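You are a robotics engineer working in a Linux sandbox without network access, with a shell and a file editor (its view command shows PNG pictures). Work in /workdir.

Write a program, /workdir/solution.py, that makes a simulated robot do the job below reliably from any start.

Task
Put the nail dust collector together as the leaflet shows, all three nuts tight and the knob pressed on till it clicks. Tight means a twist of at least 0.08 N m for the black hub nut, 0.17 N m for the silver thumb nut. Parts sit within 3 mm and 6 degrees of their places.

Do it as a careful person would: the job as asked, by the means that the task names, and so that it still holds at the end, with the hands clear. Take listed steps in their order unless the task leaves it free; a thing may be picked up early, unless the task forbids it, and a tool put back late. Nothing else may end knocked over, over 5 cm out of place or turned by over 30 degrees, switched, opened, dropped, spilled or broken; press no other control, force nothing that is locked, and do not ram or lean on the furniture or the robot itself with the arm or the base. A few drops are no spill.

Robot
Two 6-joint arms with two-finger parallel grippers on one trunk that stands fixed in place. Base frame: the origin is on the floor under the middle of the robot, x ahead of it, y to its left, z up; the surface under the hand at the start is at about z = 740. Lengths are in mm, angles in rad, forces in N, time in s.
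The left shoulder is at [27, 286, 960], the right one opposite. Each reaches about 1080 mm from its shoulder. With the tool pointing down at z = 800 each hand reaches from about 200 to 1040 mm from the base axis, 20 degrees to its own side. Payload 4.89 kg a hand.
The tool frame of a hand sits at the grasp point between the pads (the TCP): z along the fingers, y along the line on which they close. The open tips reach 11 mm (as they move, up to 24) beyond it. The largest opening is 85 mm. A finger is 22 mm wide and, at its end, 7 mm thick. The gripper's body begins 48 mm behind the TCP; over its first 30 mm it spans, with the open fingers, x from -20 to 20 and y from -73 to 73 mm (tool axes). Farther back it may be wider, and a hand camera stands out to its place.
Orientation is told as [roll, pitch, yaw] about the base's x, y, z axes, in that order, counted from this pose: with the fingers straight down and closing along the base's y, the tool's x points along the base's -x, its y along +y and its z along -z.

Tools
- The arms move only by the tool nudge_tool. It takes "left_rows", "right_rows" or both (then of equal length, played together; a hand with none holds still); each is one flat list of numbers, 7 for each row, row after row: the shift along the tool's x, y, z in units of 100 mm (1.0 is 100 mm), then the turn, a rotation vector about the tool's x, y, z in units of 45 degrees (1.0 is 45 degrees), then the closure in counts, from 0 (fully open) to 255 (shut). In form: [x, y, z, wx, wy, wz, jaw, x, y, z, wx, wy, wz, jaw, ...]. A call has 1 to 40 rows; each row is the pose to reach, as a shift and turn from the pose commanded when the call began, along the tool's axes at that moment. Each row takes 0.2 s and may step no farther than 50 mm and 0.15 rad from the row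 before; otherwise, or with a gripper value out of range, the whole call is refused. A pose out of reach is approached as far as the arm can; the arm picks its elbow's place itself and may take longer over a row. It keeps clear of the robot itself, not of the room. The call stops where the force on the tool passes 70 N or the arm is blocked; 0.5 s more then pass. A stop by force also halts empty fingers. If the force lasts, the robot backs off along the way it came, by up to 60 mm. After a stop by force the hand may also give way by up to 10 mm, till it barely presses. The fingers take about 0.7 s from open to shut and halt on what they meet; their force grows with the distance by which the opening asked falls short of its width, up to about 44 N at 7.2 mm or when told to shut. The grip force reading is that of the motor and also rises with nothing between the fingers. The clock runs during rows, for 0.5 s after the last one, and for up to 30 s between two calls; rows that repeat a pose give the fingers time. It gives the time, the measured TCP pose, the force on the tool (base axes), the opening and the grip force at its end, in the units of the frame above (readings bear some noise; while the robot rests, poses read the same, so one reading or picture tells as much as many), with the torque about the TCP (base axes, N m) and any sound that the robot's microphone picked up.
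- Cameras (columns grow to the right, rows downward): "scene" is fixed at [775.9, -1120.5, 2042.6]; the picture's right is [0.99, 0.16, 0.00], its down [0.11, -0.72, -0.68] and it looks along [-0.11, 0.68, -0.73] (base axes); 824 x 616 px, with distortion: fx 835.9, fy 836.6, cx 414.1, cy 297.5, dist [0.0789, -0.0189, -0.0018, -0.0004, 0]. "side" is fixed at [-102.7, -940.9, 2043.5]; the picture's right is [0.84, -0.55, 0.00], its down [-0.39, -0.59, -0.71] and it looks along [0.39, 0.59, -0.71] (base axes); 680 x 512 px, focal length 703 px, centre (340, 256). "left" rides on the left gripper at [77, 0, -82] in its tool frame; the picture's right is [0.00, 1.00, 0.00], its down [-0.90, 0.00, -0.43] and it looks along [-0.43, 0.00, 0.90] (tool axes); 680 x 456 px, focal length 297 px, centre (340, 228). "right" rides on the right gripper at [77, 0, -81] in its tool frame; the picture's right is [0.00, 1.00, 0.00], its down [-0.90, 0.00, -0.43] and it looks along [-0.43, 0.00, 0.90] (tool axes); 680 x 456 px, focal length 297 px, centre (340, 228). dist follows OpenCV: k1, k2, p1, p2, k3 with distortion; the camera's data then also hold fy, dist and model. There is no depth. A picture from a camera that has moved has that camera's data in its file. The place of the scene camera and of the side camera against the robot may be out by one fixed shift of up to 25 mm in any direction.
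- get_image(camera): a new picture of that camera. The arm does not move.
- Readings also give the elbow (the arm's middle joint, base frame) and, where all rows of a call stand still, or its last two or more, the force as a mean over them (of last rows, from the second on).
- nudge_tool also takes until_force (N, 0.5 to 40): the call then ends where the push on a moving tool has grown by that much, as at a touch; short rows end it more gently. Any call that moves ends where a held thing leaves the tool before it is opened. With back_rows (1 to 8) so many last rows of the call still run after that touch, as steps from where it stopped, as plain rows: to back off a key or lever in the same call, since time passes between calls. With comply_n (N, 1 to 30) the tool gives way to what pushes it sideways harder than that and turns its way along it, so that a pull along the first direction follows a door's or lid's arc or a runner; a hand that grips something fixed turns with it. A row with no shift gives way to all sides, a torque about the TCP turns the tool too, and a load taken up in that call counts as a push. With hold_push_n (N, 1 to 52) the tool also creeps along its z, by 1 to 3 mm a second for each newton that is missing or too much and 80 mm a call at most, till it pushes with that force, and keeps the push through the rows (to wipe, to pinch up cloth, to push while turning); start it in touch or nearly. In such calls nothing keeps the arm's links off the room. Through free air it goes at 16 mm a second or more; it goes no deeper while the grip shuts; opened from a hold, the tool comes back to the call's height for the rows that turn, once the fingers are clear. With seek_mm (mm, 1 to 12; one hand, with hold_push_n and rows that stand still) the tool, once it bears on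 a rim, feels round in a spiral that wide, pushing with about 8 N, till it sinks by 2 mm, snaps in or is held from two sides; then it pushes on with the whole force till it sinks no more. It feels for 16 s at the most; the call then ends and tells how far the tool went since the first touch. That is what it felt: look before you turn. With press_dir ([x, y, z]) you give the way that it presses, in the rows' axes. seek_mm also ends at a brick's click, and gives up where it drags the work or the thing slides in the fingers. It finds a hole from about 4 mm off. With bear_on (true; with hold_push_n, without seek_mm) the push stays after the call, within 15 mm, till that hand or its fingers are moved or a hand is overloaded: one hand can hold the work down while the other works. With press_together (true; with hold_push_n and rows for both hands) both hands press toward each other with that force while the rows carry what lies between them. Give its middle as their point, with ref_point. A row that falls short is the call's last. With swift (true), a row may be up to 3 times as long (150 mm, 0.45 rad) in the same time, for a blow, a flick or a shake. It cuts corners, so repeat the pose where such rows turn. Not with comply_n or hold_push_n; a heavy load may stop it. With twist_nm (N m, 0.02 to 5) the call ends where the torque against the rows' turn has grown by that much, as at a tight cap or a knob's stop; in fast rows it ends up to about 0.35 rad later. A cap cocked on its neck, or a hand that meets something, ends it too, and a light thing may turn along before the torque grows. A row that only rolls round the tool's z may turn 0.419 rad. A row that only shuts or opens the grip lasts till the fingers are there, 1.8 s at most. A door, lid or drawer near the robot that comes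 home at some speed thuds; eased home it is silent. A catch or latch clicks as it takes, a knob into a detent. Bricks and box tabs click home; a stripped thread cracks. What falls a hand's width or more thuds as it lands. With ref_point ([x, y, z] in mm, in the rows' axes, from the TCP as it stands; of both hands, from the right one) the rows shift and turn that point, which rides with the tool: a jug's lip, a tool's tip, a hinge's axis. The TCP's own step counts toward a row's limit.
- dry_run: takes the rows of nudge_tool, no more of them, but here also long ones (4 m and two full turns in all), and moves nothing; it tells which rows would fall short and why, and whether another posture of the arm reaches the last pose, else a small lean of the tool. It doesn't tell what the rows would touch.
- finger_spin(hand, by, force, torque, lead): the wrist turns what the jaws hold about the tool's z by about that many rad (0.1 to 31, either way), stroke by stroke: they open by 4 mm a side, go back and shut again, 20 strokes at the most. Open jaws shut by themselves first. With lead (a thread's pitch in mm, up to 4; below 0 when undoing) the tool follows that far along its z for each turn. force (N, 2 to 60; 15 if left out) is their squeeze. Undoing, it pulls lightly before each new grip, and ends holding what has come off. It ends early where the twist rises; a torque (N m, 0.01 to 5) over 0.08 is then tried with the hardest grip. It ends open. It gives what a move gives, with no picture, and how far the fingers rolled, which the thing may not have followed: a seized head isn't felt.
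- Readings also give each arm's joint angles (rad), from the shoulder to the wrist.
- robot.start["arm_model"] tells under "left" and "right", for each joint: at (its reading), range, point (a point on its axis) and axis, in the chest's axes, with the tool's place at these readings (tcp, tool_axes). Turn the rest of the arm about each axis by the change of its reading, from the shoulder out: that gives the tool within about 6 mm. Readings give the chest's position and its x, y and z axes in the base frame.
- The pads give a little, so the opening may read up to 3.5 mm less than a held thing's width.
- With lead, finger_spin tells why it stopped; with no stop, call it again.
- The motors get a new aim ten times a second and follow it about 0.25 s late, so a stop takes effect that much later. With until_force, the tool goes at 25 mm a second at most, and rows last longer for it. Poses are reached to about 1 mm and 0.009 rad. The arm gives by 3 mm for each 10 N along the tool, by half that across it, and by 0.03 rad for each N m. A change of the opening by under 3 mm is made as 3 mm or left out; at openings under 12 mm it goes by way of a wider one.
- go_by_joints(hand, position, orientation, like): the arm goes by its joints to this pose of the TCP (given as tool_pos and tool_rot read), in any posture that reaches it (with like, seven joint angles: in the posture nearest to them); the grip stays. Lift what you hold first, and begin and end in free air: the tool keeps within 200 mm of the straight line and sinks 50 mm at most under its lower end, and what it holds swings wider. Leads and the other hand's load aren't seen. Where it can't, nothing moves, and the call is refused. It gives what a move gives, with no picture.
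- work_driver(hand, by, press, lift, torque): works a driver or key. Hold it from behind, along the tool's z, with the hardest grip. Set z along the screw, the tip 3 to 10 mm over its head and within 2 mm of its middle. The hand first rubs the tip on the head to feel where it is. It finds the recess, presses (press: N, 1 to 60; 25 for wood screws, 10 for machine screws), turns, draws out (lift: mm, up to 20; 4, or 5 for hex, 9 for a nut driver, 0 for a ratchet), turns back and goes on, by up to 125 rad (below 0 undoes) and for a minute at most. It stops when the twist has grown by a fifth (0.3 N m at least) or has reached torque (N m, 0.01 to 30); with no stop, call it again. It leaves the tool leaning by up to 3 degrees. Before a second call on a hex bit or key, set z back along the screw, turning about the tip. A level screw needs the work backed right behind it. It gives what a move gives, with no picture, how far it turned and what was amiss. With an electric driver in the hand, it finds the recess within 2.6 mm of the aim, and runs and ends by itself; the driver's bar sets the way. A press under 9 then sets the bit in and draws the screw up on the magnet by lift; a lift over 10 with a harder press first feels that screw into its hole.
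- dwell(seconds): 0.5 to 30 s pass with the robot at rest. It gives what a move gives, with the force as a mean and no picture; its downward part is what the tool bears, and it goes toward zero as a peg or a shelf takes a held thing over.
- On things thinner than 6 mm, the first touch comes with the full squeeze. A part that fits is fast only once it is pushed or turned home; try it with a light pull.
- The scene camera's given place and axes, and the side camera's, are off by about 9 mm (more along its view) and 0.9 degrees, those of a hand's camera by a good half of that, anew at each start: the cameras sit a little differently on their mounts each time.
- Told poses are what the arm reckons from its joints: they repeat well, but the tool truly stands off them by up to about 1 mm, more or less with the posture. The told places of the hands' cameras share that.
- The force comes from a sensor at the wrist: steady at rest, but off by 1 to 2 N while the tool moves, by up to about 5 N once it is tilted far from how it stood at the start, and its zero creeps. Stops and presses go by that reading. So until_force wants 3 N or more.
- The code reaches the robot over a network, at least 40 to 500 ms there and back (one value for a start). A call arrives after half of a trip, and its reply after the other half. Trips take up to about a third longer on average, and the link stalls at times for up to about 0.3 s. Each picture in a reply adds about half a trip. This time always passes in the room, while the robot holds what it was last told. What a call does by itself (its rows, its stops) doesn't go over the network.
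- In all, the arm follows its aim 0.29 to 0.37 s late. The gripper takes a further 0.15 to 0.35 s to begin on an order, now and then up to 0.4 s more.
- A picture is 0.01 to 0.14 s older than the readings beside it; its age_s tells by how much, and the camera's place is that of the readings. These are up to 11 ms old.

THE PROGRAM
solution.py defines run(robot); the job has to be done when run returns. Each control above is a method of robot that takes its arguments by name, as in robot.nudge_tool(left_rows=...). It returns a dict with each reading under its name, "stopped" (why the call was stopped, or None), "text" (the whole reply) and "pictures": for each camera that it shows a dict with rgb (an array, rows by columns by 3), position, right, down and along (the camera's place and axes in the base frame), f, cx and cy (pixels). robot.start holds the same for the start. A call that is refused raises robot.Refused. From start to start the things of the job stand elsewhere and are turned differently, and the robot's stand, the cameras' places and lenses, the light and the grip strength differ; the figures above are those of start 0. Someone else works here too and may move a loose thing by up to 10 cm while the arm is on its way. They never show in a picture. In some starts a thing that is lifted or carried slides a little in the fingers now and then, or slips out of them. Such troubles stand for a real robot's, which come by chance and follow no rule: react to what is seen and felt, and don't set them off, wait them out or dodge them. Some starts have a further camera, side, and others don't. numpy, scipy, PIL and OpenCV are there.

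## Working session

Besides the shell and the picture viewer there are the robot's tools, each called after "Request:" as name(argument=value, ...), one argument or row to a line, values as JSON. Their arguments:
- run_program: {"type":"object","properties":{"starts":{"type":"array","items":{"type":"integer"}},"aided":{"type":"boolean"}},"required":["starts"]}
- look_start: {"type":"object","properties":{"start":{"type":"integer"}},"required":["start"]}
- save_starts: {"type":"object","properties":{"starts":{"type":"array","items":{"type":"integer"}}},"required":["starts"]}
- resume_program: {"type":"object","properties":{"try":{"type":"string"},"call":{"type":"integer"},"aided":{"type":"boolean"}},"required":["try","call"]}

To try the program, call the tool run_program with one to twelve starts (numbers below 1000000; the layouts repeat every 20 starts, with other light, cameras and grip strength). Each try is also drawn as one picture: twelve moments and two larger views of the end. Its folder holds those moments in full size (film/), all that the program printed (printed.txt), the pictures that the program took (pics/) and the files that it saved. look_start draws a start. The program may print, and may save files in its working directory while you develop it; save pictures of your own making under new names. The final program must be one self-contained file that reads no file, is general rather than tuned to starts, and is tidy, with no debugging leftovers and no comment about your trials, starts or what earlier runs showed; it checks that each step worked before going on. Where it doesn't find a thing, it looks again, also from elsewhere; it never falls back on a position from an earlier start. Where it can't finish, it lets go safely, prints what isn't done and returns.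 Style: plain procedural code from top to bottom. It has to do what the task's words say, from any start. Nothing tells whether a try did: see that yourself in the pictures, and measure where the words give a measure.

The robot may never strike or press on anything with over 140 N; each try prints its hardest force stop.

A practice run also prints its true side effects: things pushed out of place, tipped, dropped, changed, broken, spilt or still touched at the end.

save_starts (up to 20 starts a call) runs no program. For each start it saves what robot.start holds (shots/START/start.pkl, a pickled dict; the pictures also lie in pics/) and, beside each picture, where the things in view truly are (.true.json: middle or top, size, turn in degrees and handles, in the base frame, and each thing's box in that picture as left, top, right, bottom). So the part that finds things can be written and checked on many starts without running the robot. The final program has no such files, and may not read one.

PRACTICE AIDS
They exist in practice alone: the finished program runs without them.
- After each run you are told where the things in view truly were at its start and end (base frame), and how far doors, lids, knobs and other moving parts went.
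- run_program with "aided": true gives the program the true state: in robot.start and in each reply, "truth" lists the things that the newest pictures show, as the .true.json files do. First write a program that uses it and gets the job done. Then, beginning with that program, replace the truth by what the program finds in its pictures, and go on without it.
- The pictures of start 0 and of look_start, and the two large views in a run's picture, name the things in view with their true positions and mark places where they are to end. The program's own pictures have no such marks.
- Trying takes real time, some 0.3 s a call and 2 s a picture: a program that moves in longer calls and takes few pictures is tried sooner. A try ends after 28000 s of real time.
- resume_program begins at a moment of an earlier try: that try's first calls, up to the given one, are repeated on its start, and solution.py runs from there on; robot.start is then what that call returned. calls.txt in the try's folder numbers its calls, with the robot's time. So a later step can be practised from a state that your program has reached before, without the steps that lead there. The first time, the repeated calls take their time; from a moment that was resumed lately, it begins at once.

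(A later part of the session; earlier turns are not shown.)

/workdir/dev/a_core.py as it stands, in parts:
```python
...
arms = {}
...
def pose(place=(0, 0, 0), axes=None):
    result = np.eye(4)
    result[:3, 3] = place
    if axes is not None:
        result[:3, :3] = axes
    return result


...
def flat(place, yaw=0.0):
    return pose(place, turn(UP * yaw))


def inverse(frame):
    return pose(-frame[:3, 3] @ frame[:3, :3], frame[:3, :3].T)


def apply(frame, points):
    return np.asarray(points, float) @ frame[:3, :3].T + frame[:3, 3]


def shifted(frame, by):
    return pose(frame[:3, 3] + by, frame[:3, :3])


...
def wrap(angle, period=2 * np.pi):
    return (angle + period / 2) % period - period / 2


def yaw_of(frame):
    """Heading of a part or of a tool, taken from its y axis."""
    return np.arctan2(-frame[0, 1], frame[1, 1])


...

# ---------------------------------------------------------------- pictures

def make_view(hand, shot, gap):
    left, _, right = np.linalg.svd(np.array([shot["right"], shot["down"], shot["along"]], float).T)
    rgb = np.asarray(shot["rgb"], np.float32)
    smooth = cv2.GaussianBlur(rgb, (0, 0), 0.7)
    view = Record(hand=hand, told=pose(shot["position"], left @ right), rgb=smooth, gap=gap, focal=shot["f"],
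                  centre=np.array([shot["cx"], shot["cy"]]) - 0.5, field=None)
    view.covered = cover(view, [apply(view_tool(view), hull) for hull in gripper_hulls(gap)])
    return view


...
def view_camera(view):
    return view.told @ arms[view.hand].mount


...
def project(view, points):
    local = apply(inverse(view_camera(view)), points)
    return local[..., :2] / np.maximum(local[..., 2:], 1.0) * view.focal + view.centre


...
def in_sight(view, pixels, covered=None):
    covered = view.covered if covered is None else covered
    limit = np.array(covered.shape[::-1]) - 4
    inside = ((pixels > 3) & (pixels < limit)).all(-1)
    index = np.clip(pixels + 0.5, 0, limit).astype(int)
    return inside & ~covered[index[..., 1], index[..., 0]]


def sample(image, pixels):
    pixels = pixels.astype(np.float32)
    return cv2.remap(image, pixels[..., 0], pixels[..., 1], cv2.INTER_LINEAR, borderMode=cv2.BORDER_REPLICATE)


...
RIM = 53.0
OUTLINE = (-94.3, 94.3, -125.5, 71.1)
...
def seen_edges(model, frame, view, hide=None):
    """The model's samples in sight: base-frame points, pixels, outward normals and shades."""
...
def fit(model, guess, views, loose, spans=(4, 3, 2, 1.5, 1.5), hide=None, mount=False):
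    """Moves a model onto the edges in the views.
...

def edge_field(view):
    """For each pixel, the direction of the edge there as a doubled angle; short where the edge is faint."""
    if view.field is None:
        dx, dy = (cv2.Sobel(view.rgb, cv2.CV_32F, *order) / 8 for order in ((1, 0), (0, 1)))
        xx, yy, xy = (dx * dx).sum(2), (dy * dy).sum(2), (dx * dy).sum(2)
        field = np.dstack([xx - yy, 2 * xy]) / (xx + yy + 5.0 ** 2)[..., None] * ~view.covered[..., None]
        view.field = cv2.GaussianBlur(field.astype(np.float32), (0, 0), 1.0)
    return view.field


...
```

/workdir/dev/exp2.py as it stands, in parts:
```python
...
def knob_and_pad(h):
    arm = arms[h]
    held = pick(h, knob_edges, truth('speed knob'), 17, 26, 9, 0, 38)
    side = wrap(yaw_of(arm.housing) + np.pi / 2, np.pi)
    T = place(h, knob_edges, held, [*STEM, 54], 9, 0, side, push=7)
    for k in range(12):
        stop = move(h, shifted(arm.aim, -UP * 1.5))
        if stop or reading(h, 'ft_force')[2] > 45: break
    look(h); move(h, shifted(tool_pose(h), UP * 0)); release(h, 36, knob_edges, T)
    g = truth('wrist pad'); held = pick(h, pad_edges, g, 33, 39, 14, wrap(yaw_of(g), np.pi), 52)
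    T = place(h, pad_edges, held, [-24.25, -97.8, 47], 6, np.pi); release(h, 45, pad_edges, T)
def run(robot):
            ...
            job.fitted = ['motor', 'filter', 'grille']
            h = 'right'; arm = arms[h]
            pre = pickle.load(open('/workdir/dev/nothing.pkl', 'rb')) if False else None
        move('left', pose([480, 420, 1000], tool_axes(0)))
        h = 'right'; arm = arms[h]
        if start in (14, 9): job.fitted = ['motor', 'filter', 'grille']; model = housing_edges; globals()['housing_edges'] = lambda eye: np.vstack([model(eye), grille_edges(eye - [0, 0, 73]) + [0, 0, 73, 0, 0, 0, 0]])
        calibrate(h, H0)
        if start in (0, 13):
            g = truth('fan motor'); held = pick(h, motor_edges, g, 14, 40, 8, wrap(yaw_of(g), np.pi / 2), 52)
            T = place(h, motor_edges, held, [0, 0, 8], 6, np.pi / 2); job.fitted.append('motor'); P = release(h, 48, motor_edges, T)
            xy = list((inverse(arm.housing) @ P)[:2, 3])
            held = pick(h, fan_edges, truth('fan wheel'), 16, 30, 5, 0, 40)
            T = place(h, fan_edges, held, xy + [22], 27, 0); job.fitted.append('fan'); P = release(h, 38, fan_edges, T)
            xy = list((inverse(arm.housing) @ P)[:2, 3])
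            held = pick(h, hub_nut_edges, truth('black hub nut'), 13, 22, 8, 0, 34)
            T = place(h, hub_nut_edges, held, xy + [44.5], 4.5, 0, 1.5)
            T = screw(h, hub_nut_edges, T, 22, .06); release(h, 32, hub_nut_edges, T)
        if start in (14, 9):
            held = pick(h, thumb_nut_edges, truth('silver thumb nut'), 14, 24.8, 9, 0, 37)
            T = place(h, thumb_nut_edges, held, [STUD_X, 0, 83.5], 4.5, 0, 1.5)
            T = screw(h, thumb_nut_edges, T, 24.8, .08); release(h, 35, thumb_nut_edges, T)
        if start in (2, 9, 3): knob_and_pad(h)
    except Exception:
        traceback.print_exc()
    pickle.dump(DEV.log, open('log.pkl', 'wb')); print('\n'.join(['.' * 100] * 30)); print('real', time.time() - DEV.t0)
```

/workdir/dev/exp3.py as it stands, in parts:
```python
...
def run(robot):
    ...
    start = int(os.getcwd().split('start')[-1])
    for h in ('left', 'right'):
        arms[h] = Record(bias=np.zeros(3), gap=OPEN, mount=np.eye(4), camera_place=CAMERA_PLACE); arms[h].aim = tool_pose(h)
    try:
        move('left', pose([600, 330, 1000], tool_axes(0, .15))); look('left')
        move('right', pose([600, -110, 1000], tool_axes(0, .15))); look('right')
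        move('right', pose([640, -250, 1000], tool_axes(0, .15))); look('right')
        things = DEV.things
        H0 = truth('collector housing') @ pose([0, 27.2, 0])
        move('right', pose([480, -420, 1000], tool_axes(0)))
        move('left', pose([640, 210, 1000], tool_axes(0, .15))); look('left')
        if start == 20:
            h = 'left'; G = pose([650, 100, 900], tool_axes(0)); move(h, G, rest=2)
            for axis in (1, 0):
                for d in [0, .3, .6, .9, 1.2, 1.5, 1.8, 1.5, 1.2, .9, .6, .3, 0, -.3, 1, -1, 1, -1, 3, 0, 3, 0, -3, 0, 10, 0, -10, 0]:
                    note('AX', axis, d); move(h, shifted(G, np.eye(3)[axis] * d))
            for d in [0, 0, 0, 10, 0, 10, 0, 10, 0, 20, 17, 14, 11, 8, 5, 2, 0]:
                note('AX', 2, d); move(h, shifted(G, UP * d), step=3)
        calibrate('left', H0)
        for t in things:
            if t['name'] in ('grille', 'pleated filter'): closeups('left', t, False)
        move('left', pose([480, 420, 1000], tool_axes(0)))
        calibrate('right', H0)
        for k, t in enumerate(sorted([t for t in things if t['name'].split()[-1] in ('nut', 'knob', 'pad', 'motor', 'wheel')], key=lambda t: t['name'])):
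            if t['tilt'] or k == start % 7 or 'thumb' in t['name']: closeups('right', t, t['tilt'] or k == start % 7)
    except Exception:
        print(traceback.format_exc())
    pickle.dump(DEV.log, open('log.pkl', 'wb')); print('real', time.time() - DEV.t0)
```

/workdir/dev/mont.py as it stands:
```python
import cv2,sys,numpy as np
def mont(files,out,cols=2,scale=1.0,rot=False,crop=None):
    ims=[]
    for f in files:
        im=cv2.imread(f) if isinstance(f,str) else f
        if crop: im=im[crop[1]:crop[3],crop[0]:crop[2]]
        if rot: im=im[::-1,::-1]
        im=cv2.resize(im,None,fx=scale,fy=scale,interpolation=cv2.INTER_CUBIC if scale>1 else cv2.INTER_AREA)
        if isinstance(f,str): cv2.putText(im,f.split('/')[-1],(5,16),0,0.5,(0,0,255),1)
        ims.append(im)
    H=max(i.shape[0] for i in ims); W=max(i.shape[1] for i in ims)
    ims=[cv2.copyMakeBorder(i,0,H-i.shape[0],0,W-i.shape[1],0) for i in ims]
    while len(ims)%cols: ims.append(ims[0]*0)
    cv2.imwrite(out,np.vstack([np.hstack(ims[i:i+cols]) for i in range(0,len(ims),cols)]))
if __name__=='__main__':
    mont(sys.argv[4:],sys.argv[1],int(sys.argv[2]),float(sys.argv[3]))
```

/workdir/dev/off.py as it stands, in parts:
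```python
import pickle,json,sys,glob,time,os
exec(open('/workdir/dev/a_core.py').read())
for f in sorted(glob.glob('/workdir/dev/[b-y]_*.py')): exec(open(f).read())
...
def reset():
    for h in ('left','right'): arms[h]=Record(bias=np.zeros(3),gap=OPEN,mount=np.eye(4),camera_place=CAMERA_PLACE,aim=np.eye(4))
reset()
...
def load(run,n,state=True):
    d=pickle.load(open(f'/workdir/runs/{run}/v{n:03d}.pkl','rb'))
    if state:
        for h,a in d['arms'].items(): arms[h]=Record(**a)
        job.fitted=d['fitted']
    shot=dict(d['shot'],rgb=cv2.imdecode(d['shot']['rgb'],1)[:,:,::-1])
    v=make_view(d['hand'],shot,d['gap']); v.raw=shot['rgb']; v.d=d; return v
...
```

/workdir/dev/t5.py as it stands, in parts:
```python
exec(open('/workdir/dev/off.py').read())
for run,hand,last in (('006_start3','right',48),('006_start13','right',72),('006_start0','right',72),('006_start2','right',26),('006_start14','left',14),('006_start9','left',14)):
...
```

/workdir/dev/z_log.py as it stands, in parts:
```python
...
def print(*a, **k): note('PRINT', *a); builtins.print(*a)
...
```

```bash
cd /workdir; cat runs/00[56]_*/printed.txt | grep -o "stopped in row.*" | sed -E 's/[0-9.]+/N/g' | sort | uniq -c | cut -c1-400; python3 - <<'E'
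import re,glob,numpy as np
E=[];W=[]
for f in glob.glob('/workdir/runs/007_*/log.txt'):
    e=[];w=[]
    for l in open(f):
        m=re.search(r"nudge \{'right_rows': '(\d+)r'.* e\[([^]]*)\] w\[([^]]*)\]",l)
        if m: e.append([float(x) for x in m[2].split()]); w.append([float(x) for x in m[3].split()])
    e=np.array(e);w=np.array(w); print(f[-18:],e.mean(0).round(2),e.std(0).round(2),w.mean(0).round(1),w.std(0).round(1))
E
```

```text
      1 stopped in row N (left hand): it sank and bears again, or is held from two sides; the commanded pose is now the measured one
      4 stopped in row N (left hand): the force on the tool changed by as much as was asked; the commanded pose now lies on the row's line, as far along as the tool got
      1 stopped in row N (left hand): the held thing left the tool; the commanded pose is now the measured one
      4 stopped in row N (right hand): it sank and bears again, or is held from two sides; the commanded pose is now the measured one
     27 stopped in row N (right hand): the force on the tool changed by as much as was asked; the commanded pose now lies on the row's line, as far along as the tool got
      8 stopped in row N (right hand): the torque grew by the amount asked; the commanded pose is now the measured one
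07_start37/log.txt [ 0.06 -0.35  0.13] [0.31 0.26 0.19] [ 1.   0.2 -1.1] [2.5 2.2 1.8]
07_start27/log.txt [-0.06  0.12  0.28] [0.27 0.23 0.25] [-0.2 -0.2 -1.5] [3.5 2.4 1.2]
07_start25/log.txt [ 0.13 -0.21 -0.22] [0.28 0.34 0.27] [-0.2 -0.4  0.1] [1.9 2.5 2. ]
07_start38/log.txt [ 0.3  -0.37  0.07] [0.28 0.37 0.3 ] [-0.1 -1.3  0.4] [1.6 2.1 2.3]
07_start35/log.txt [ 0.17  0.46 -0.05] [0.25 0.47 0.24] [ 0.5 -0.3  0.2] [2.3 2.5 1.5]
07_start31/log.txt [-0.17 -0.09  0.16] [0.26 0.31 0.32] [1.3 0.3 0.4] [2.  2.3 1.5]
07_start30/log.txt [-0.    0.17  0.09] [0.3  0.32 0.22] [-0.6  0.9  0.9] [2.9 1.8 2. ]
07_start20/log.txt [-0.04  0.02  0.01] [0.31 0.32 0.28] [ 1.   0.  -0.8] [2.3 2.4 2. ]
07_start32/log.txt [ 0.38  0.04 -0.09] [0.28 0.27 0.35] [ 0.6  0.8 -0.1] [1.8 2.5 1.4]
07_start39/log.txt [ 0.5  -0.15 -0.06] [0.38 0.28 0.36] [1.  0.1 0. ] [2.2 2.  2.1]
07_start24/log.txt [0.06 0.25 0.11] [0.34 0.33 0.27] [ 1.2  0.5 -0.3] [3.3 2.9 2. ]
07_start28/log.txt [ 0.05 -0.32  0.26] [0.33 0.27 0.32] [ 1.7 -1.1 -1.4] [2.5 2.4 2.3]
```

```bash
cd /workdir; cat >> dev/off.py <<'E'
def logviews(run):
    """[(n, tag, index in group)]"""
    out=[];tag='survey';k=0
    for l in open(f'/workdir/runs/{run}/log.txt'):
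        if l.startswith('CLOSE'): tag=l.strip()[6:];k=0
        elif l.startswith('calib'): tag='calib'
        elif ' look ' in l:
            n=int(l.split()[0][1:]); out.append((n,tag,k)); k+=1
    return out
E
cat > /tmp/a.py <<'E'
exec(open('/workdir/dev/off.py').read())
ims=[]
for run in sorted(os.listdir('/workdir/runs')):
    if not run.startswith('007'): continue
    for n,tag,k in logviews(run):
        if '[' in tag and not tag.endswith(' 0') and 'pad' not in tag:
            v=load(run,n); c=np.array(eval(tag[tag.index('['):tag.index(']')+1])); p=project(v,c).astype(int)
            im=cv2.copyMakeBorder(v.raw[:,:,::-1],60,60,60,60,0)[p[1]+10:p[1]+110,p[0]+10:p[0]+110]
            im=cv2.resize(im[::-1,::-1],None,fx=2.2,fy=2.2,interpolation=cv2.INTER_CUBIC); cv2.putText(im,run[-2:]+' '+tag.split()[-1],(3,14),0,.5,(0,0,255)); ims.append(im)
mont(ims,'/tmp/m.png',6,1.0)
E
python3 /tmp/a.py
```

```text
(no output)
```

View /tmp/m.png

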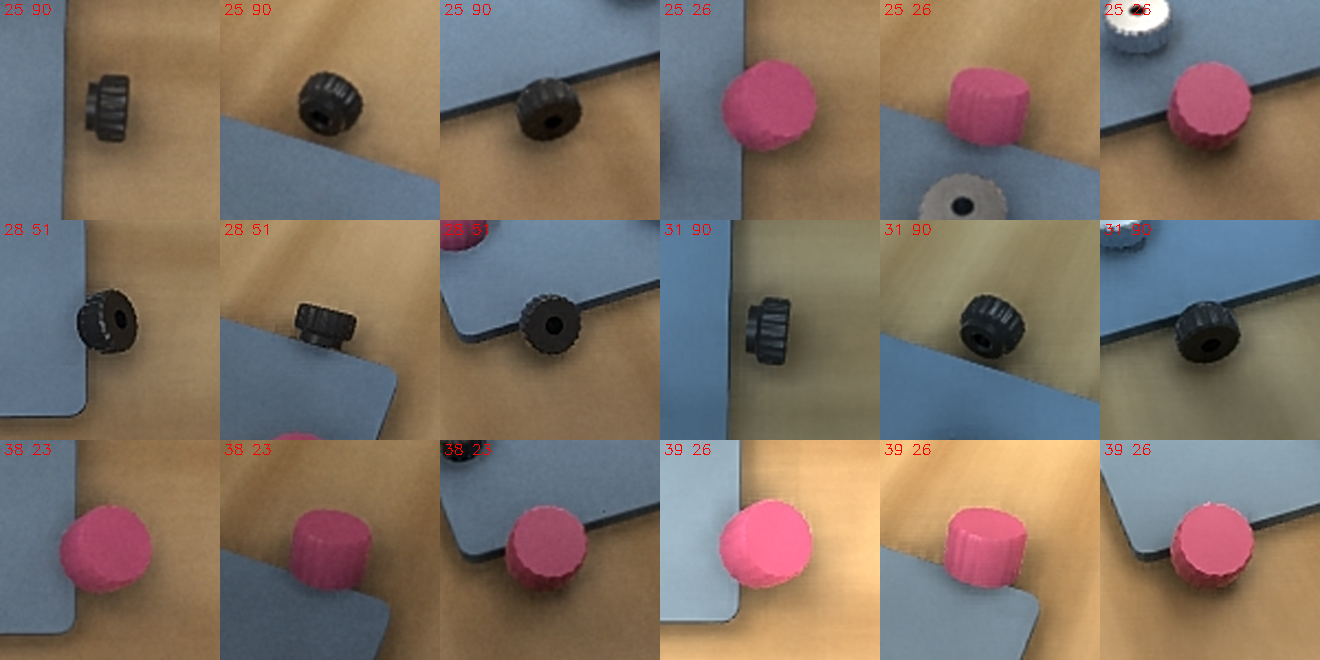

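```bash
cd /workdir; cat > dev/t6.py <<'E'
exec(open('/workdir/dev/off.py').read())
from collections import defaultdict
def feat(c): c=np.log(np.maximum(c,1)+4); return np.stack([c[...,0]-c[...,1],c[...,2]-c[...,1],c[...,1]],-1)
R=defaultdict(list); per=[]
def wood(v):
    f=feat(v.rgb[::4,::4][~v.covered[::4,::4]]); w=f[(f[:,0]-f[:,1]>0.35)&(f[:,2]>3.9)]; return np.median(w,0),len(w)/len(f)
for run in sorted(os.listdir('/workdir/runs')):
    if not run.startswith('007'): continue
    L=logviews(run); load(run,L[-1][0]); ref={}; ws=[]
    for n,tag,k in L:
        v=load(run,n,False); w,share=wood(v); ref.setdefault(v.hand,w); ws.append((v.hand,w-ref[v.hand],share))
        for t in v.d['truth']:
            if 'size' not in t or t['tilt']: continue
            T=flat([*t['centre'][:2],t['foot_top_z'][0]],np.radians(t['yaw'])); nm=t['name'].split()[-2 if 'nut' in t['name'] else -1]
            ring=lambda r,z:[(r*np.cos(a),r*np.sin(a),z) for a in np.arange(8)*.785]
            pts={'housing':[(x,y+27,53) for x in(-85,-68,68,85) for y in(-50,-25,25,50)],'motor':ring(14,14),'wheel':ring(10,16)+ring(30,8),'filter':[(x,y,20) for x in(-85,-72,0,72,85) for y in(-50,-25,25,50)],
              'grille':[(x,y,3) for x in(-85,-72,72,85) for y in(-50,-25,25,50)],'pad':[(x,0,33) for x in(-40,-20,0,20,40)],'hub':ring(7,13),'thumb':ring(8,14),'knob':ring(7,17),'board':[(x,y,8) for x in(-100,100) for y in(-100,-50,0,50,100)]}.get(nm)
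            if pts is None: continue
            px=project(v,apply(T,pts)); ok=in_sight(v,px)
            if ok.mean()<.7: continue
            c=np.median(sample(v.rgb,px[ok][None])[0],0); R[nm].append(np.r_[feat(c)-ref[v.hand],feat(c)-w,c.max()])
    for h in ref: a=np.array([x[1] for x in ws if x[0]==h]); print(run,h,ref[h],'var',a.min(0),a.max(0))
for k,a in R.items():
    a=np.array(a); print(k,len(a)); print('   ',np.percentile(a,1,0),'\n   ',np.median(a,0),'\n   ',np.percentile(a,99,0))
E
python3 dev/t6.py
```

```text
007_start20 left [ 0.22 -0.34  4.8 ] var [-0.01 -0.01 -0.13] [0.   0.01 0.22]
007_start20 right [ 0.14 -0.32  4.85] var [-0.   -0.01 -0.27] [0.02 0.01 0.  ]
007_start24 left [ 0.13 -0.29  4.84] var [-0.01 -0.01 -0.05] [0.01 0.01 0.18]
007_start24 right [ 0.2  -0.34  4.91] var [ 0.   -0.01 -0.32] [0.02 0.01 0.  ]
007_start25 left [ 0.19 -0.34  4.83] var [-0.01 -0.01 -0.04] [0.01 0.03 0.23]
007_start25 right [ 0.19 -0.32  5.07] var [-0.   -0.02 -0.21] [0.02 0.01 0.  ]
007_start27 left [ 0.17 -0.3   5.08] var [-0.   -0.02 -0.14] [0.02 0.01 0.08]
007_start27 right [ 0.18 -0.31  4.84] var [-0.01 -0.02 -0.26] [0.02 0.02 0.07]
007_start28 left [ 0.17 -0.32  5.16] var [-0.01 -0.02 -0.17] [0.01 0.01 0.07]
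007_start28 right [ 0.17 -0.3   5.04] var [ 0.   -0.04 -0.25] [0.03 0.01 0.02]
007_start30 left [ 0.2  -0.34  4.9 ] var [-0.01 -0.02 -0.23] [0.01 0.01 0.1 ]
007_start30 right [ 0.19 -0.34  4.93] var [ 0.   -0.02 -0.25] [0.03 0.   0.  ]
007_start31 left [ 0.32 -0.41  4.79] var [-0.02 -0.   -0.11] [0.01 0.03 0.22]
007_start31 right [ 0.07 -0.3   4.93] var [-0.01 -0.15 -0.15] [0.01 0.02 0.11]
007_start32 left [ 0.21 -0.35  4.87] var [-0.01 -0.01 -0.16] [0.01 0.01 0.07]
007_start32 right [ 0.21 -0.38  4.86] var [ 0.   -0.   -0.16] [0.01 0.01 0.04]
007_start35 left [ 0.19 -0.34  4.81] var [-0.01 -0.01 -0.19] [0.01 0.02 0.13]
007_start35 right [ 0.19 -0.34  4.74] var [ 0.   -0.01 -0.38] [0.01 0.01 0.  ]
007_start37 left [ 0.19 -0.37  4.83] var [-0.01 -0.01 -0.14] [0.01 0.01 0.17]
007_start37 right [ 0.22 -0.37  4.96] var [-0.   -0.02 -0.37] [0.02 0.01 0.  ]
007_start38 left [ 0.2  -0.38  4.91] var [-0.01  0.   -0.08] [0.01 0.02 0.12]
007_start38 right [ 0.21 -0.35  4.91] var [ 0.   -0.01 -0.35] [0.02 0.01 0.  ]
007_start39 left [ 0.19 -0.37  4.97] var [-0.01 -0.02 -0.28] [0.01 0.01 0.09]
007_start39 right [ 0.21 -0.39  5.3 ] var [-0.01 -0.01 -0.18] [0.02 0.01 0.04]
housing 126
    [ -0.21   0.27   0.26  -0.22   0.27   0.26 153.24] 
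    [ -0.19   0.31   0.48  -0.19   0.3    0.5  222.28] 
    [ -0.17   0.39   0.66  -0.16   0.4    0.65 254.82]
filter 34
    [-0.22  0.35 -0.69 -0.23  0.35 -0.59 67.05] 
    [-0.2   0.37 -0.48 -0.21  0.38 -0.4  82.33] 
    [ -0.18   0.4   -0.32  -0.19   0.4   -0.31 107.6 ]
grille 45
    [ -0.11  -0.31  -0.31  -0.11  -0.31  -0.15 118.86] 
    [ -0.02  -0.25   0.17  -0.02  -0.25   0.16 191.  ] 
    [  0.03  -0.19   0.49   0.03  -0.18   0.48 254.6 ]
board 138
    [-0.42  0.29 -0.36 -0.43  0.29 -0.23 93.77] 
    [ -0.36   0.47  -0.11  -0.37   0.47  -0.05 133.04] 
    [ -0.18   0.53   0.34  -0.18   0.52   0.44 200.71]
motor 111
    [ -0.22   0.3   -0.18  -0.23   0.3   -0.02 107.71] 
    [ -0.2    0.35   0.2   -0.2    0.35   0.24 173.16] 
    [ -0.18   0.39   0.52  -0.18   0.4    0.63 254.73]
wheel 147
    [-1.21  0.21 -0.3  -1.2   0.2  -0.15 82.76] 
    [ -1.05   0.26   0.04  -1.04   0.26   0.1  138.1 ] 
    [ -0.71   0.32   0.26  -0.71   0.32   0.33 210.49]
pad 49
    [ -0.21   0.34  -0.05  -0.23   0.34   0.09 141.05] 
    [  0.     0.37   0.26  -0.     0.37   0.32 212.22] 
    [  0.04   0.41   0.53   0.03   0.42   0.54 254.95]
hub 65
    [-0.22  0.26 -1.5  -0.22  0.25 -1.33 25.57] 
    [-0.19  0.34 -1.03 -0.2   0.34 -0.96 44.24] 
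    [ -0.15   0.37  -0.46  -0.15   0.37  -0.4  123.74]
thumb 199
    [-0.22  0.23 -0.76 -0.23  0.22 -0.65 63.38] 
    [ -0.18   0.31  -0.04  -0.18   0.32   0.02 141.19] 
    [ -0.11   0.39   0.7   -0.11   0.39   0.82 254.83]
knob 64
    [  0.4    0.56  -0.84   0.39   0.55  -0.73 115.83] 
    [  0.55   0.67  -0.41   0.54   0.67  -0.38 170.37] 
    [  0.62   0.73  -0.1    0.62   0.79  -0.15 248.52]
```

```bash
cd /workdir; python3 - <<'E'
s=open('dev/a_core.py').read()
i=s.index('def edge_field(view):')
s=s[:i]+'''def edge_field(view, blur):
    """For each pixel, the direction of the edge there as a doubled angle; short where the edge is faint."""
    if blur not in view.fields:
        dx, dy = (cv2.Sobel(view.rgb, cv2.CV_32F, *order) / 8 for order in ((1, 0), (0, 1)))
        xx, yy, xy = (dx * dx).sum(2), (dy * dy).sum(2), (dx * dy).sum(2)
        field = np.dstack([xx - yy, 2 * xy]) / (xx + yy + 5.0 ** 2)[..., None] * ~view.covered[..., None]
        view.fields[blur] = cv2.GaussianBlur(field.astype(np.float32), (0, 0), blur)
    return view.fields[blur]


def patch(reach, step):
    """Level shifts that cover a disc."""
    ticks = np.arange(-(reach // step), reach // step + 1) * step
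    return np.array([(x, y, 0.0) for x in ticks for y in ticks if np.hypot(x, y) <= reach])


def slide(model, guesses, views, shifts, blur=1.0, hide=None):
    """Tries the model at each guess with each shift.  Gives the pose that matches best, and its score."""
    best, best_score = guesses[0], 0.0
    for frame in guesses:
        total, count = np.zeros(len(shifts)), 0
        for view in views:
            points, _, normals, _ = seen_edges(model, frame, view, hide)
            if len(points):
                to_camera = inverse(view_camera(view))
                local = apply(to_camera, points).astype(np.float32) + (shifts @ to_camera[:3, :3].T).astype(np.float32)[:, None]
                pixels = local[..., :2] * (np.float32(view.focal) / local[..., 2:]) + view.centre.astype(np.float32)
                doubled = np.c_[normals[:, 0] ** 2 - normals[:, 1] ** 2, 2 * normals[:, 0] * normals[:, 1]]
                total += sample(edge_field(view, blur), pixels).reshape(len(shifts), -1) @ doubled.ravel().astype(np.float32)
                count += len(points)
        score = total / (count + 20)
        if score.max() > best_score:
            best, best_score = shifted(frame, shifts[score.argmax()]), score.max()
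    return best, best_score
'''
s=s.replace("field=None)","fields={})")
open('dev/a_core.py','w').write(s)
E
cat > dev/b_find.py <<'E'


# ---------------------------------------------------------------- the parts
# colour: log(red / green), log(blue / green), their spread, and the range of log brightness against the table.
# face: height and radius of the patch that shows that colour; size: radius of the whole part.
# period: the turn after which the part looks the same, 0 for a round one.
# width, top, depth: what the fingers take, how high that reaches, and how far down they go on it.

def define(name, edges, colour, face, size, period, width=0.0, top=0.0, depth=0.0):
    return Record(name=name, edges=edges, colour=colour, face=face, size=size, period=period, width=width, top=top, depth=depth)


TABLE_Z = 740.0
BOARD_Z = 748.0
WOOD = (0.2, -0.33, 0.07, -0.9, 2.0)
BOARD = (-0.15, 0.13, 0.07, -0.8, 2.0)
HOUSING = define("housing", housing_edges, (0.0, 0.0, 0.06, -0.1, 2.0), (RIM, 90.0), 135.0, 2 * np.pi)
MOTOR = define("motor", motor_edges, (0.0, 0.02, 0.06, -0.4, 2.0), (14.0, 19.0), 29.0, np.pi / 2, 40.0, 14.0, 9.0)
FAN = define("fan", fan_edges, (-0.85, -0.07, 0.3, -1.0, 2.0), (14.0, 46.0), 53.0, 0.0, 30.0, 16.0, 5.0)
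HUB_NUT = define("hub nut", hub_nut_edges, (0.0, 0.0, 0.12, -9.0, -0.5), (12.0, 9.5), 13.0, 0.0, 22.0, 13.0, 8.0)
FILTER = define("filter", filter_edges, (0.0, 0.02, 0.07, -1.2, 0.0), (20.0, 70.0), 114.0, np.pi, 12.0, 20.0, 9.0)
GRILLE = define("grille", grille_edges, (0.18, -0.58, 0.09, -0.8, 2.0), (3.0, 75.0), 114.0, np.pi, 11.0, 18.0, 10.0)
THUMB_NUT = define("thumb nut", thumb_nut_edges, (0.01, -0.01, 0.06, -0.9, 2.0), (13.0, 11.0), 15.0, 0.0, 24.6, 14.0, 9.0)
KNOB = define("knob", knob_edges, (0.72, 0.33, 0.2, -1.6, 2.0), (15.0, 12.0), 16.0, 0.0, 26.0, 17.0, 9.0)
PAD = define("pad", pad_edges, (0.2, 0.04, 0.07, -0.5, 2.0), (30.0, 34.0), 63.0, np.pi, 39.0, 33.0, 14.0)

LEVEL = (5, 5, 3, 1e-3, 1e-3, 0.1)
GRID = 2.0
AREA = np.dstack(np.meshgrid(np.arange(360, 980, GRID), np.arange(-560, 600, GRID), indexing="ij"))


# ---------------------------------------------------------------- finding things

def tones(view):
    """Log colour ratios and log brightness, balanced by the table's wood as this camera first saw it."""
    logs = np.log(view.rgb + 4)
    values = np.dstack([logs[..., 0] - logs[..., 1], logs[..., 2] - logs[..., 1], logs[..., 1]])
    arm = arms[view.hand]
    if arm.balance is None:
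        shown = values[~view.covered]
        warmth = shown[:, 0] - shown[:, 1]
        arm.balance = np.median(shown[warmth > np.percentile(warmth, 80) - 0.15], 0) - [*WOOD[:2], 0]
    return values - arm.balance.astype(np.float32)


def likeness(view, colour):
    """For each pixel, from 0 to 1, how well it matches a colour."""
    red, blue, spread, darkest, brightest = colour
    if view.tones is None:
        view.tones = tones(view)
    values = view.tones
    match = np.exp(-((values[..., 0] - red) ** 2 + (values[..., 1] - blue) ** 2) / (2 * spread ** 2))
    return (match * np.clip(np.minimum(values[..., 2] - darkest, brightest - values[..., 2]) / 0.2 + 0.5, 0, 1)).astype(np.float32)


def disc_mean(values, seen, outer, inner=0.0):
    """The mean of what is seen in a disc or ring round each grid point; less where little of it is seen."""
    ticks = np.arange(-(outer // GRID), outer // GRID + 1) * GRID
    radius = np.hypot(ticks[:, None], ticks)
    kernel = ((radius <= outer) & (radius >= inner)).astype(np.float32)
    total, count = (cv2.filter2D(x.astype(np.float32), -1, kernel, borderType=cv2.BORDER_CONSTANT) for x in (values * seen, seen))
    return total / np.maximum(count, 0.7 * kernel.sum())


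def blobs(part, view, floor, count):
    """The places on this level where the part's colour stands out most."""
    pixels = project(view, np.dstack([AREA, np.full(AREA.shape[:2], floor + part.face[0])]))
    seen, like = in_sight(view, pixels), sample(likeness(view, part.colour), pixels)
    score = disc_mean(like, seen, part.face[1]) - disc_mean(like, seen, part.size + 12, part.size + 3)
    found = []
    while len(found) < count and score.max() > 0.15:
        place = AREA[np.unravel_index(score.argmax(), score.shape)]
        found.append((np.array([*place, floor]), float(score.max())))
        score[np.linalg.norm(AREA - place, axis=2) < 1.2 * part.size] = 0
    return found


def spun(frame, angles, about=(0, 0, 0)):
    return [frame @ pose(about) @ flat((0, 0, 0), angle) @ pose(np.negative(about)) for angle in angles]


def match_upright(part, place, views, reach):
    """The upright pose near this place that suits the pictures best, and the share of its edges found."""
    middle = (0, (OUTLINE[2] + OUTLINE[3]) / 2, 0) if part is HOUSING else (0, 0, 0)
    step = 4.0 if part.size > 100 else 2.0
    angles = np.arange(0, part.period, 1.3 * step / part.size) if part.period else [0.0]
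    frame, _ = slide(part.edges, spun(pose(place - middle), angles, middle), views, patch(reach, step), step / 2)
    angles = np.arange(-2, 3) * 0.4 * step / part.size if part.period else [0.0]
    frame, _ = slide(part.edges, spun(frame, angles, middle), views, patch(step, step / 3))
    return fit(part.edges, frame, views, LEVEL)


def sightings(part, view, floors):
    """Poses at which this picture may show the part, each with its merit; the best comes first."""
    found = []
    for floor in floors:
        for place, colour in blobs(part, view, floor, 2 if part.size > 50 else 4):
            frame, support = match_upright(part, place, [view], 4 + 0.25 * part.size)
            found.append((frame, colour, support))
    return sorted(found, key=lambda x: -x[1] * x[2])
E
sed -i 's/fields={})/fields={}, tones=None)/' dev/a_core.py
sed -i 's/camera_place=CAMERA_PLACE,aim=np.eye(4))/camera_place=CAMERA_PLACE,aim=np.eye(4),balance=None)/; s/arms\[h\]=Record(\*\*a)/arms[h]=Record(**{"balance":None,**a})/' dev/off.py
cat > dev/t7.py <<'E'
exec(open('/workdir/dev/off.py').read())
from collections import defaultdict
cv2.setNumThreads(1)
NAMES={'collector housing':HOUSING,'fan motor':MOTOR,'fan wheel':FAN,'black hub nut':HUB_NUT,'pleated filter':FILTER,'grille':GRILLE,'silver thumb nut':THUMB_NUT,'speed knob':KNOB,'wrist pad':PAD}
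def check(tag,v,things,only=None):
    for nm,part in NAMES.items():
        if only and part.name not in only: continue
        if (v.hand=='left')!=(part in(FILTER,GRILLE)) and part is not HOUSING: continue
        ts=[t for t in things if t['name']==nm]; t0=time.time()
        S=sightings(part,v,[740 if part is HOUSING else 746]); TM[part.name].append(time.time()-t0); hit=set()
        for T,c,s in S:
            cen=apply(T,[0,-27.2,0] if part is HOUSING else [0,0,0])
            d=[np.hypot(*(cen[:2]-t['centre'][:2]))+(abs(wrap(yaw_of(T)-np.radians(t['yaw']),part.period))*part.size if part.period else 0) for t in ts]
            ok=bool(d) and min(d)<(14 if part.size<100 else 22)
            if ok: hit.add(int(np.argmin(d)))
            (GOOD if ok else BAD)[part.name].append((round(c*s,2),round(c,2),round(s,2),tag,cen[:2].round(),ts[int(np.argmin(d))]['tilt'] if ok else round(min(d+[999]))))
        for i,t in enumerate(ts):
            ring=np.array(t['centre'])+[[part.size*.8*np.cos(a),part.size*.8*np.sin(a),0] for a in np.arange(12)*.52]
            vis=in_sight(v,project(v,ring)).mean()
            if i not in hit and vis>.7: MISS[part.name].append((tag,round(vis,2)))
GOOD,BAD,MISS,TM=[defaultdict(list) for _ in range(4)]
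only=sys.argv[2].split(',') if len(sys.argv)>2 else None
if sys.argv[1]=='runs':
  for run in sorted(os.listdir('/workdir/runs')):
    if not run.startswith('007'): continue
    L=logviews(run); load(run,L[-1][0])
    things={}
    for n,tag,k in L:
        for t in load(run,n,False).d['truth']: things[(t['name'],round(t['centre'][0]/15),round(t['centre'][1]/15))]=t
    for n,tag,k in L[:4]: check(f'{run[-2:]}/{n}',load(run,n,False),list(things.values()),only)
else:
  import reach
  for s in range(0,40):
    st=pickle.load(open(f'/workdir/shots/{s}/start.pkl','rb')); reset()
    for h in('left','right'): check(f'{s}{h}',make_view(h,st['pictures'][h],85),reach.things(s),only)
for k in TM:
    print('==',k,'time %.2f'%np.mean(TM[k]),'good',len(GOOD[k]),'median',np.median([g[:3] for g in GOOD[k]],0),'miss',MISS[k])
    print('  low ',*[str(g).replace('array','').replace('np.float64','') for g in sorted(GOOD[k],key=lambda g:g[0])[:4]]); print('  bad ',*[str(g).replace('array','').replace('np.float64','') for g in sorted(BAD[k],key=lambda g:-g[0])[:4]])
E
python3 dev/t7.py runs
```

```text
== housing time 0.99 good 46 median [0.69 0.72 0.96] miss []
  low  (0.49, 0.59, 0.84, '39/6', ([627.,  -4.]), 0) (0.5, 0.51, 0.97, '27/9', ([738., 171.]), 0) (0.53, 0.6, 0.88, '39/4', ([628.,  -5.]), 0) (0.55, 0.55, 1.0, '27/2', ([738., 170.]), 0)
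  bad  (0.16, 0.63, 0.26, '35/9', ([890., 174.]), 693) (0.14, 0.58, 0.25, '37/9', ([886., 175.]), 708) (0.12, 0.49, 0.25, '24/6', ([697., 105.]), 264) (0.12, 0.47, 0.26, '27/6', ([723., 132.]), 256)
== filter time 0.37 good 22 median [0.45 0.52 0.88] miss [('24/9', np.float64(0.75)), ('27/9', np.float64(0.83))]
  low  (0.33, 0.4, 0.82, '25/2', ([734., 302.]), 0) (0.33, 0.39, 0.86, '31/2', ([730., 277.]), 0) (0.33, 0.39, 0.85, '35/2', ([738., 295.]), 0) (0.33, 0.53, 0.62, '39/2', ([777., 256.]), 0)
  bad  (0.19, 0.45, 0.41, '27/9', ([776., 465.]), 61) (0.17, 0.44, 0.37, '24/9', ([821., 358.]), 219) (0.17, 0.41, 0.42, '38/2', ([770., -33.]), 352) (0.16, 0.41, 0.4, '32/2', ([675.,  22.]), 545)
== grille time 0.18 good 12 median [0.29 0.33 0.95] miss [('24/2', np.float64(1.0)), ('24/9', np.float64(1.0)), ('25/2', np.float64(1.0)), ('25/9', np.float64(0.75)), ('27/9', np.float64(1.0)), ('30/2', np.float64(1.0)), ('32/2', np.float64(1.0)), ('32/9', np.float64(0.92)), ('35/9', np.float64(0.75)), ('37/2', np.float64(1.0)), ('38/2', np.float64(1.0)), ('39/2', np.float64(1.0))]
  low  (0.16, 0.32, 0.5, '28/2', ([612., 317.]), 0) (0.22, 0.33, 0.65, '31/2', ([516., 303.]), 0) (0.26, 0.27, 0.95, '39/9', ([616., 279.]), 0) (0.27, 0.28, 0.99, '20/2', ([566., 334.]), 0)
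  bad  (0.22, 0.38, 0.57, '27/9', ([483., 454.]), 90) (0.21, 0.39, 0.54, '25/2', ([451., 379.]), 87) (0.19, 0.31, 0.62, '37/2', ([524., 318.]), 26) (0.18, 0.44, 0.42, '25/9', ([451., 390.]), 107)
== motor time 0.13 good 24 median [0.85 0.94 0.96] miss []
  low  (0.62, 0.72, 0.86, '39/4', ([ 596., -174.]), 0) (0.65, 0.71, 0.91, '28/4', ([ 655., -179.]), 0) (0.69, 0.7, 0.98, '39/6', ([ 595., -173.]), 0) (0.71, 0.71, 1.0, '28/6', ([ 654., -177.]), 0)
  bad  (0.41, 0.58, 0.7, '32/4', ([829., 357.]), 516) (0.41, 0.56, 0.73, '32/4', ([892., 365.]), 547) (0.37, 0.69, 0.53, '39/6', ([ 793., -255.]), 215) (0.36, 0.73, 0.5, '39/4', ([ 795., -178.]), 201)
== fan time 0.05 good 24 median [0.64 0.65 1.  ] miss []
  low  (0.55, 0.61, 0.91, '25/6', ([ 650., -149.]), 0) (0.58, 0.64, 0.91, '20/6', ([ 651., -150.]), 0) (0.6, 0.61, 0.98, '25/4', ([ 651., -150.]), 0) (0.62, 0.65, 0.96, '20/4', ([ 652., -151.]), 0)
  bad 
== hub nut time 0.07 good 24 median [0.76 0.87 0.89] miss []
  low  (0.29, 0.66, 0.44, '28/4', ([ 632., -303.]), 51) (0.3, 0.57, 0.52, '25/6', ([ 547., -306.]), 90) (0.34, 0.75, 0.46, '25/4', ([ 546., -301.]), 90) (0.34, 0.58, 0.58, '28/6', ([ 633., -306.]), 51)
  bad  (0.38, 0.7, 0.55, '37/4', ([792., 343.]), 697) (0.35, 0.66, 0.53, '28/4', ([865., 387.]), 732) (0.34, 0.84, 0.41, '30/4', ([856., 339.]), 623) (0.34, 0.64, 0.53, '39/4', ([800., 237.]), 520)
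== thumb nut time 0.07 good 41 median [0.7  0.83 0.87] miss [('31/6', np.float64(1.0)), ('39/6', np.float64(1.0))]
  low  (0.5, 0.69, 0.72, '20/4', ([ 652., -351.]), 0) (0.51, 0.56, 0.91, '32/6', ([ 703., -228.]), 0) (0.58, 0.72, 0.81, '27/4', ([ 742., -170.]), 0) (0.58, 0.75, 0.76, '32/4', ([ 704., -230.]), 0)
  bad  (0.33, 0.59, 0.57, '27/4', ([ 597., -107.]), 88) (0.33, 0.55, 0.61, '32/4', ([827.,  14.]), 273) (0.32, 0.58, 0.55, '39/6', ([ 596., -240.]), 86) (0.31, 0.57, 0.53, '27/6', ([ 596., -107.]), 88)
== knob time 0.05 good 24 median [0.69 0.95 0.74] miss []
  low  (0.48, 0.91, 0.53, '25/6', ([ 616., -297.]), 26) (0.59, 0.97, 0.61, '24/4', ([ 632., -205.]), 0) (0.6, 0.93, 0.65, '27/6', ([ 573., -201.]), 0) (0.6, 0.87, 0.69, '32/6', ([ 645., -252.]), 0)
  bad  (0.03, 0.16, 0.22, '38/4', ([ 609., -319.]), 35)
== pad time 0.13 good 22 median [0.7  0.71 1.  ] miss [('39/4', np.float64(0.83))]
  low  (0.18, 0.22, 0.82, '39/6', ([ 785., -221.]), 0) (0.49, 0.52, 0.93, '28/6', ([ 877., -150.]), 8) (0.49, 0.6, 0.81, '30/4', ([ 821., -128.]), 8) (0.6, 0.66, 0.92, '30/6', ([ 819., -125.]), 8)
  bad  (0.38, 0.66, 0.57, '24/6', ([ 863., -103.]), 31) (0.19, 0.25, 0.75, '39/4', ([ 786., -187.]), 28) (0.11, 0.16, 0.7, '31/4', ([ 734., -217.]), 52) (0.11, 0.15, 0.71, '38/4', ([ 833., -266.]), 52)
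```

```bash
cd /workdir; cat > /tmp/a.py <<'E'
exec(open('/workdir/dev/off.py').read())
ims=[]
for s,n,part in [(24,2,GRILLE),(31,6,THUMB_NUT),(39,6,THUMB_NUT),(39,4,PAD)]:
    run=f'007_start{s}'; L=logviews(run); load(run,L[-1][0]); v=load(run,n,False)
    ims+=[np.ascontiguousarray(v.raw[::-1,::-1,::-1]),cv2.cvtColor((likeness(v,part.colour)*255).astype(np.uint8)[::-1,::-1],cv2.COLOR_GRAY2BGR)]
    ims.append(np.dstack([likeness(v,BOARD)*255,v.covered*80,likeness(v,WOOD)*255]).astype(np.uint8)[::-1,::-1].copy())
mont(ims,'/tmp/m.png',3,.8)
E
python3 /tmp/a.py
```

```text
(no output)
```

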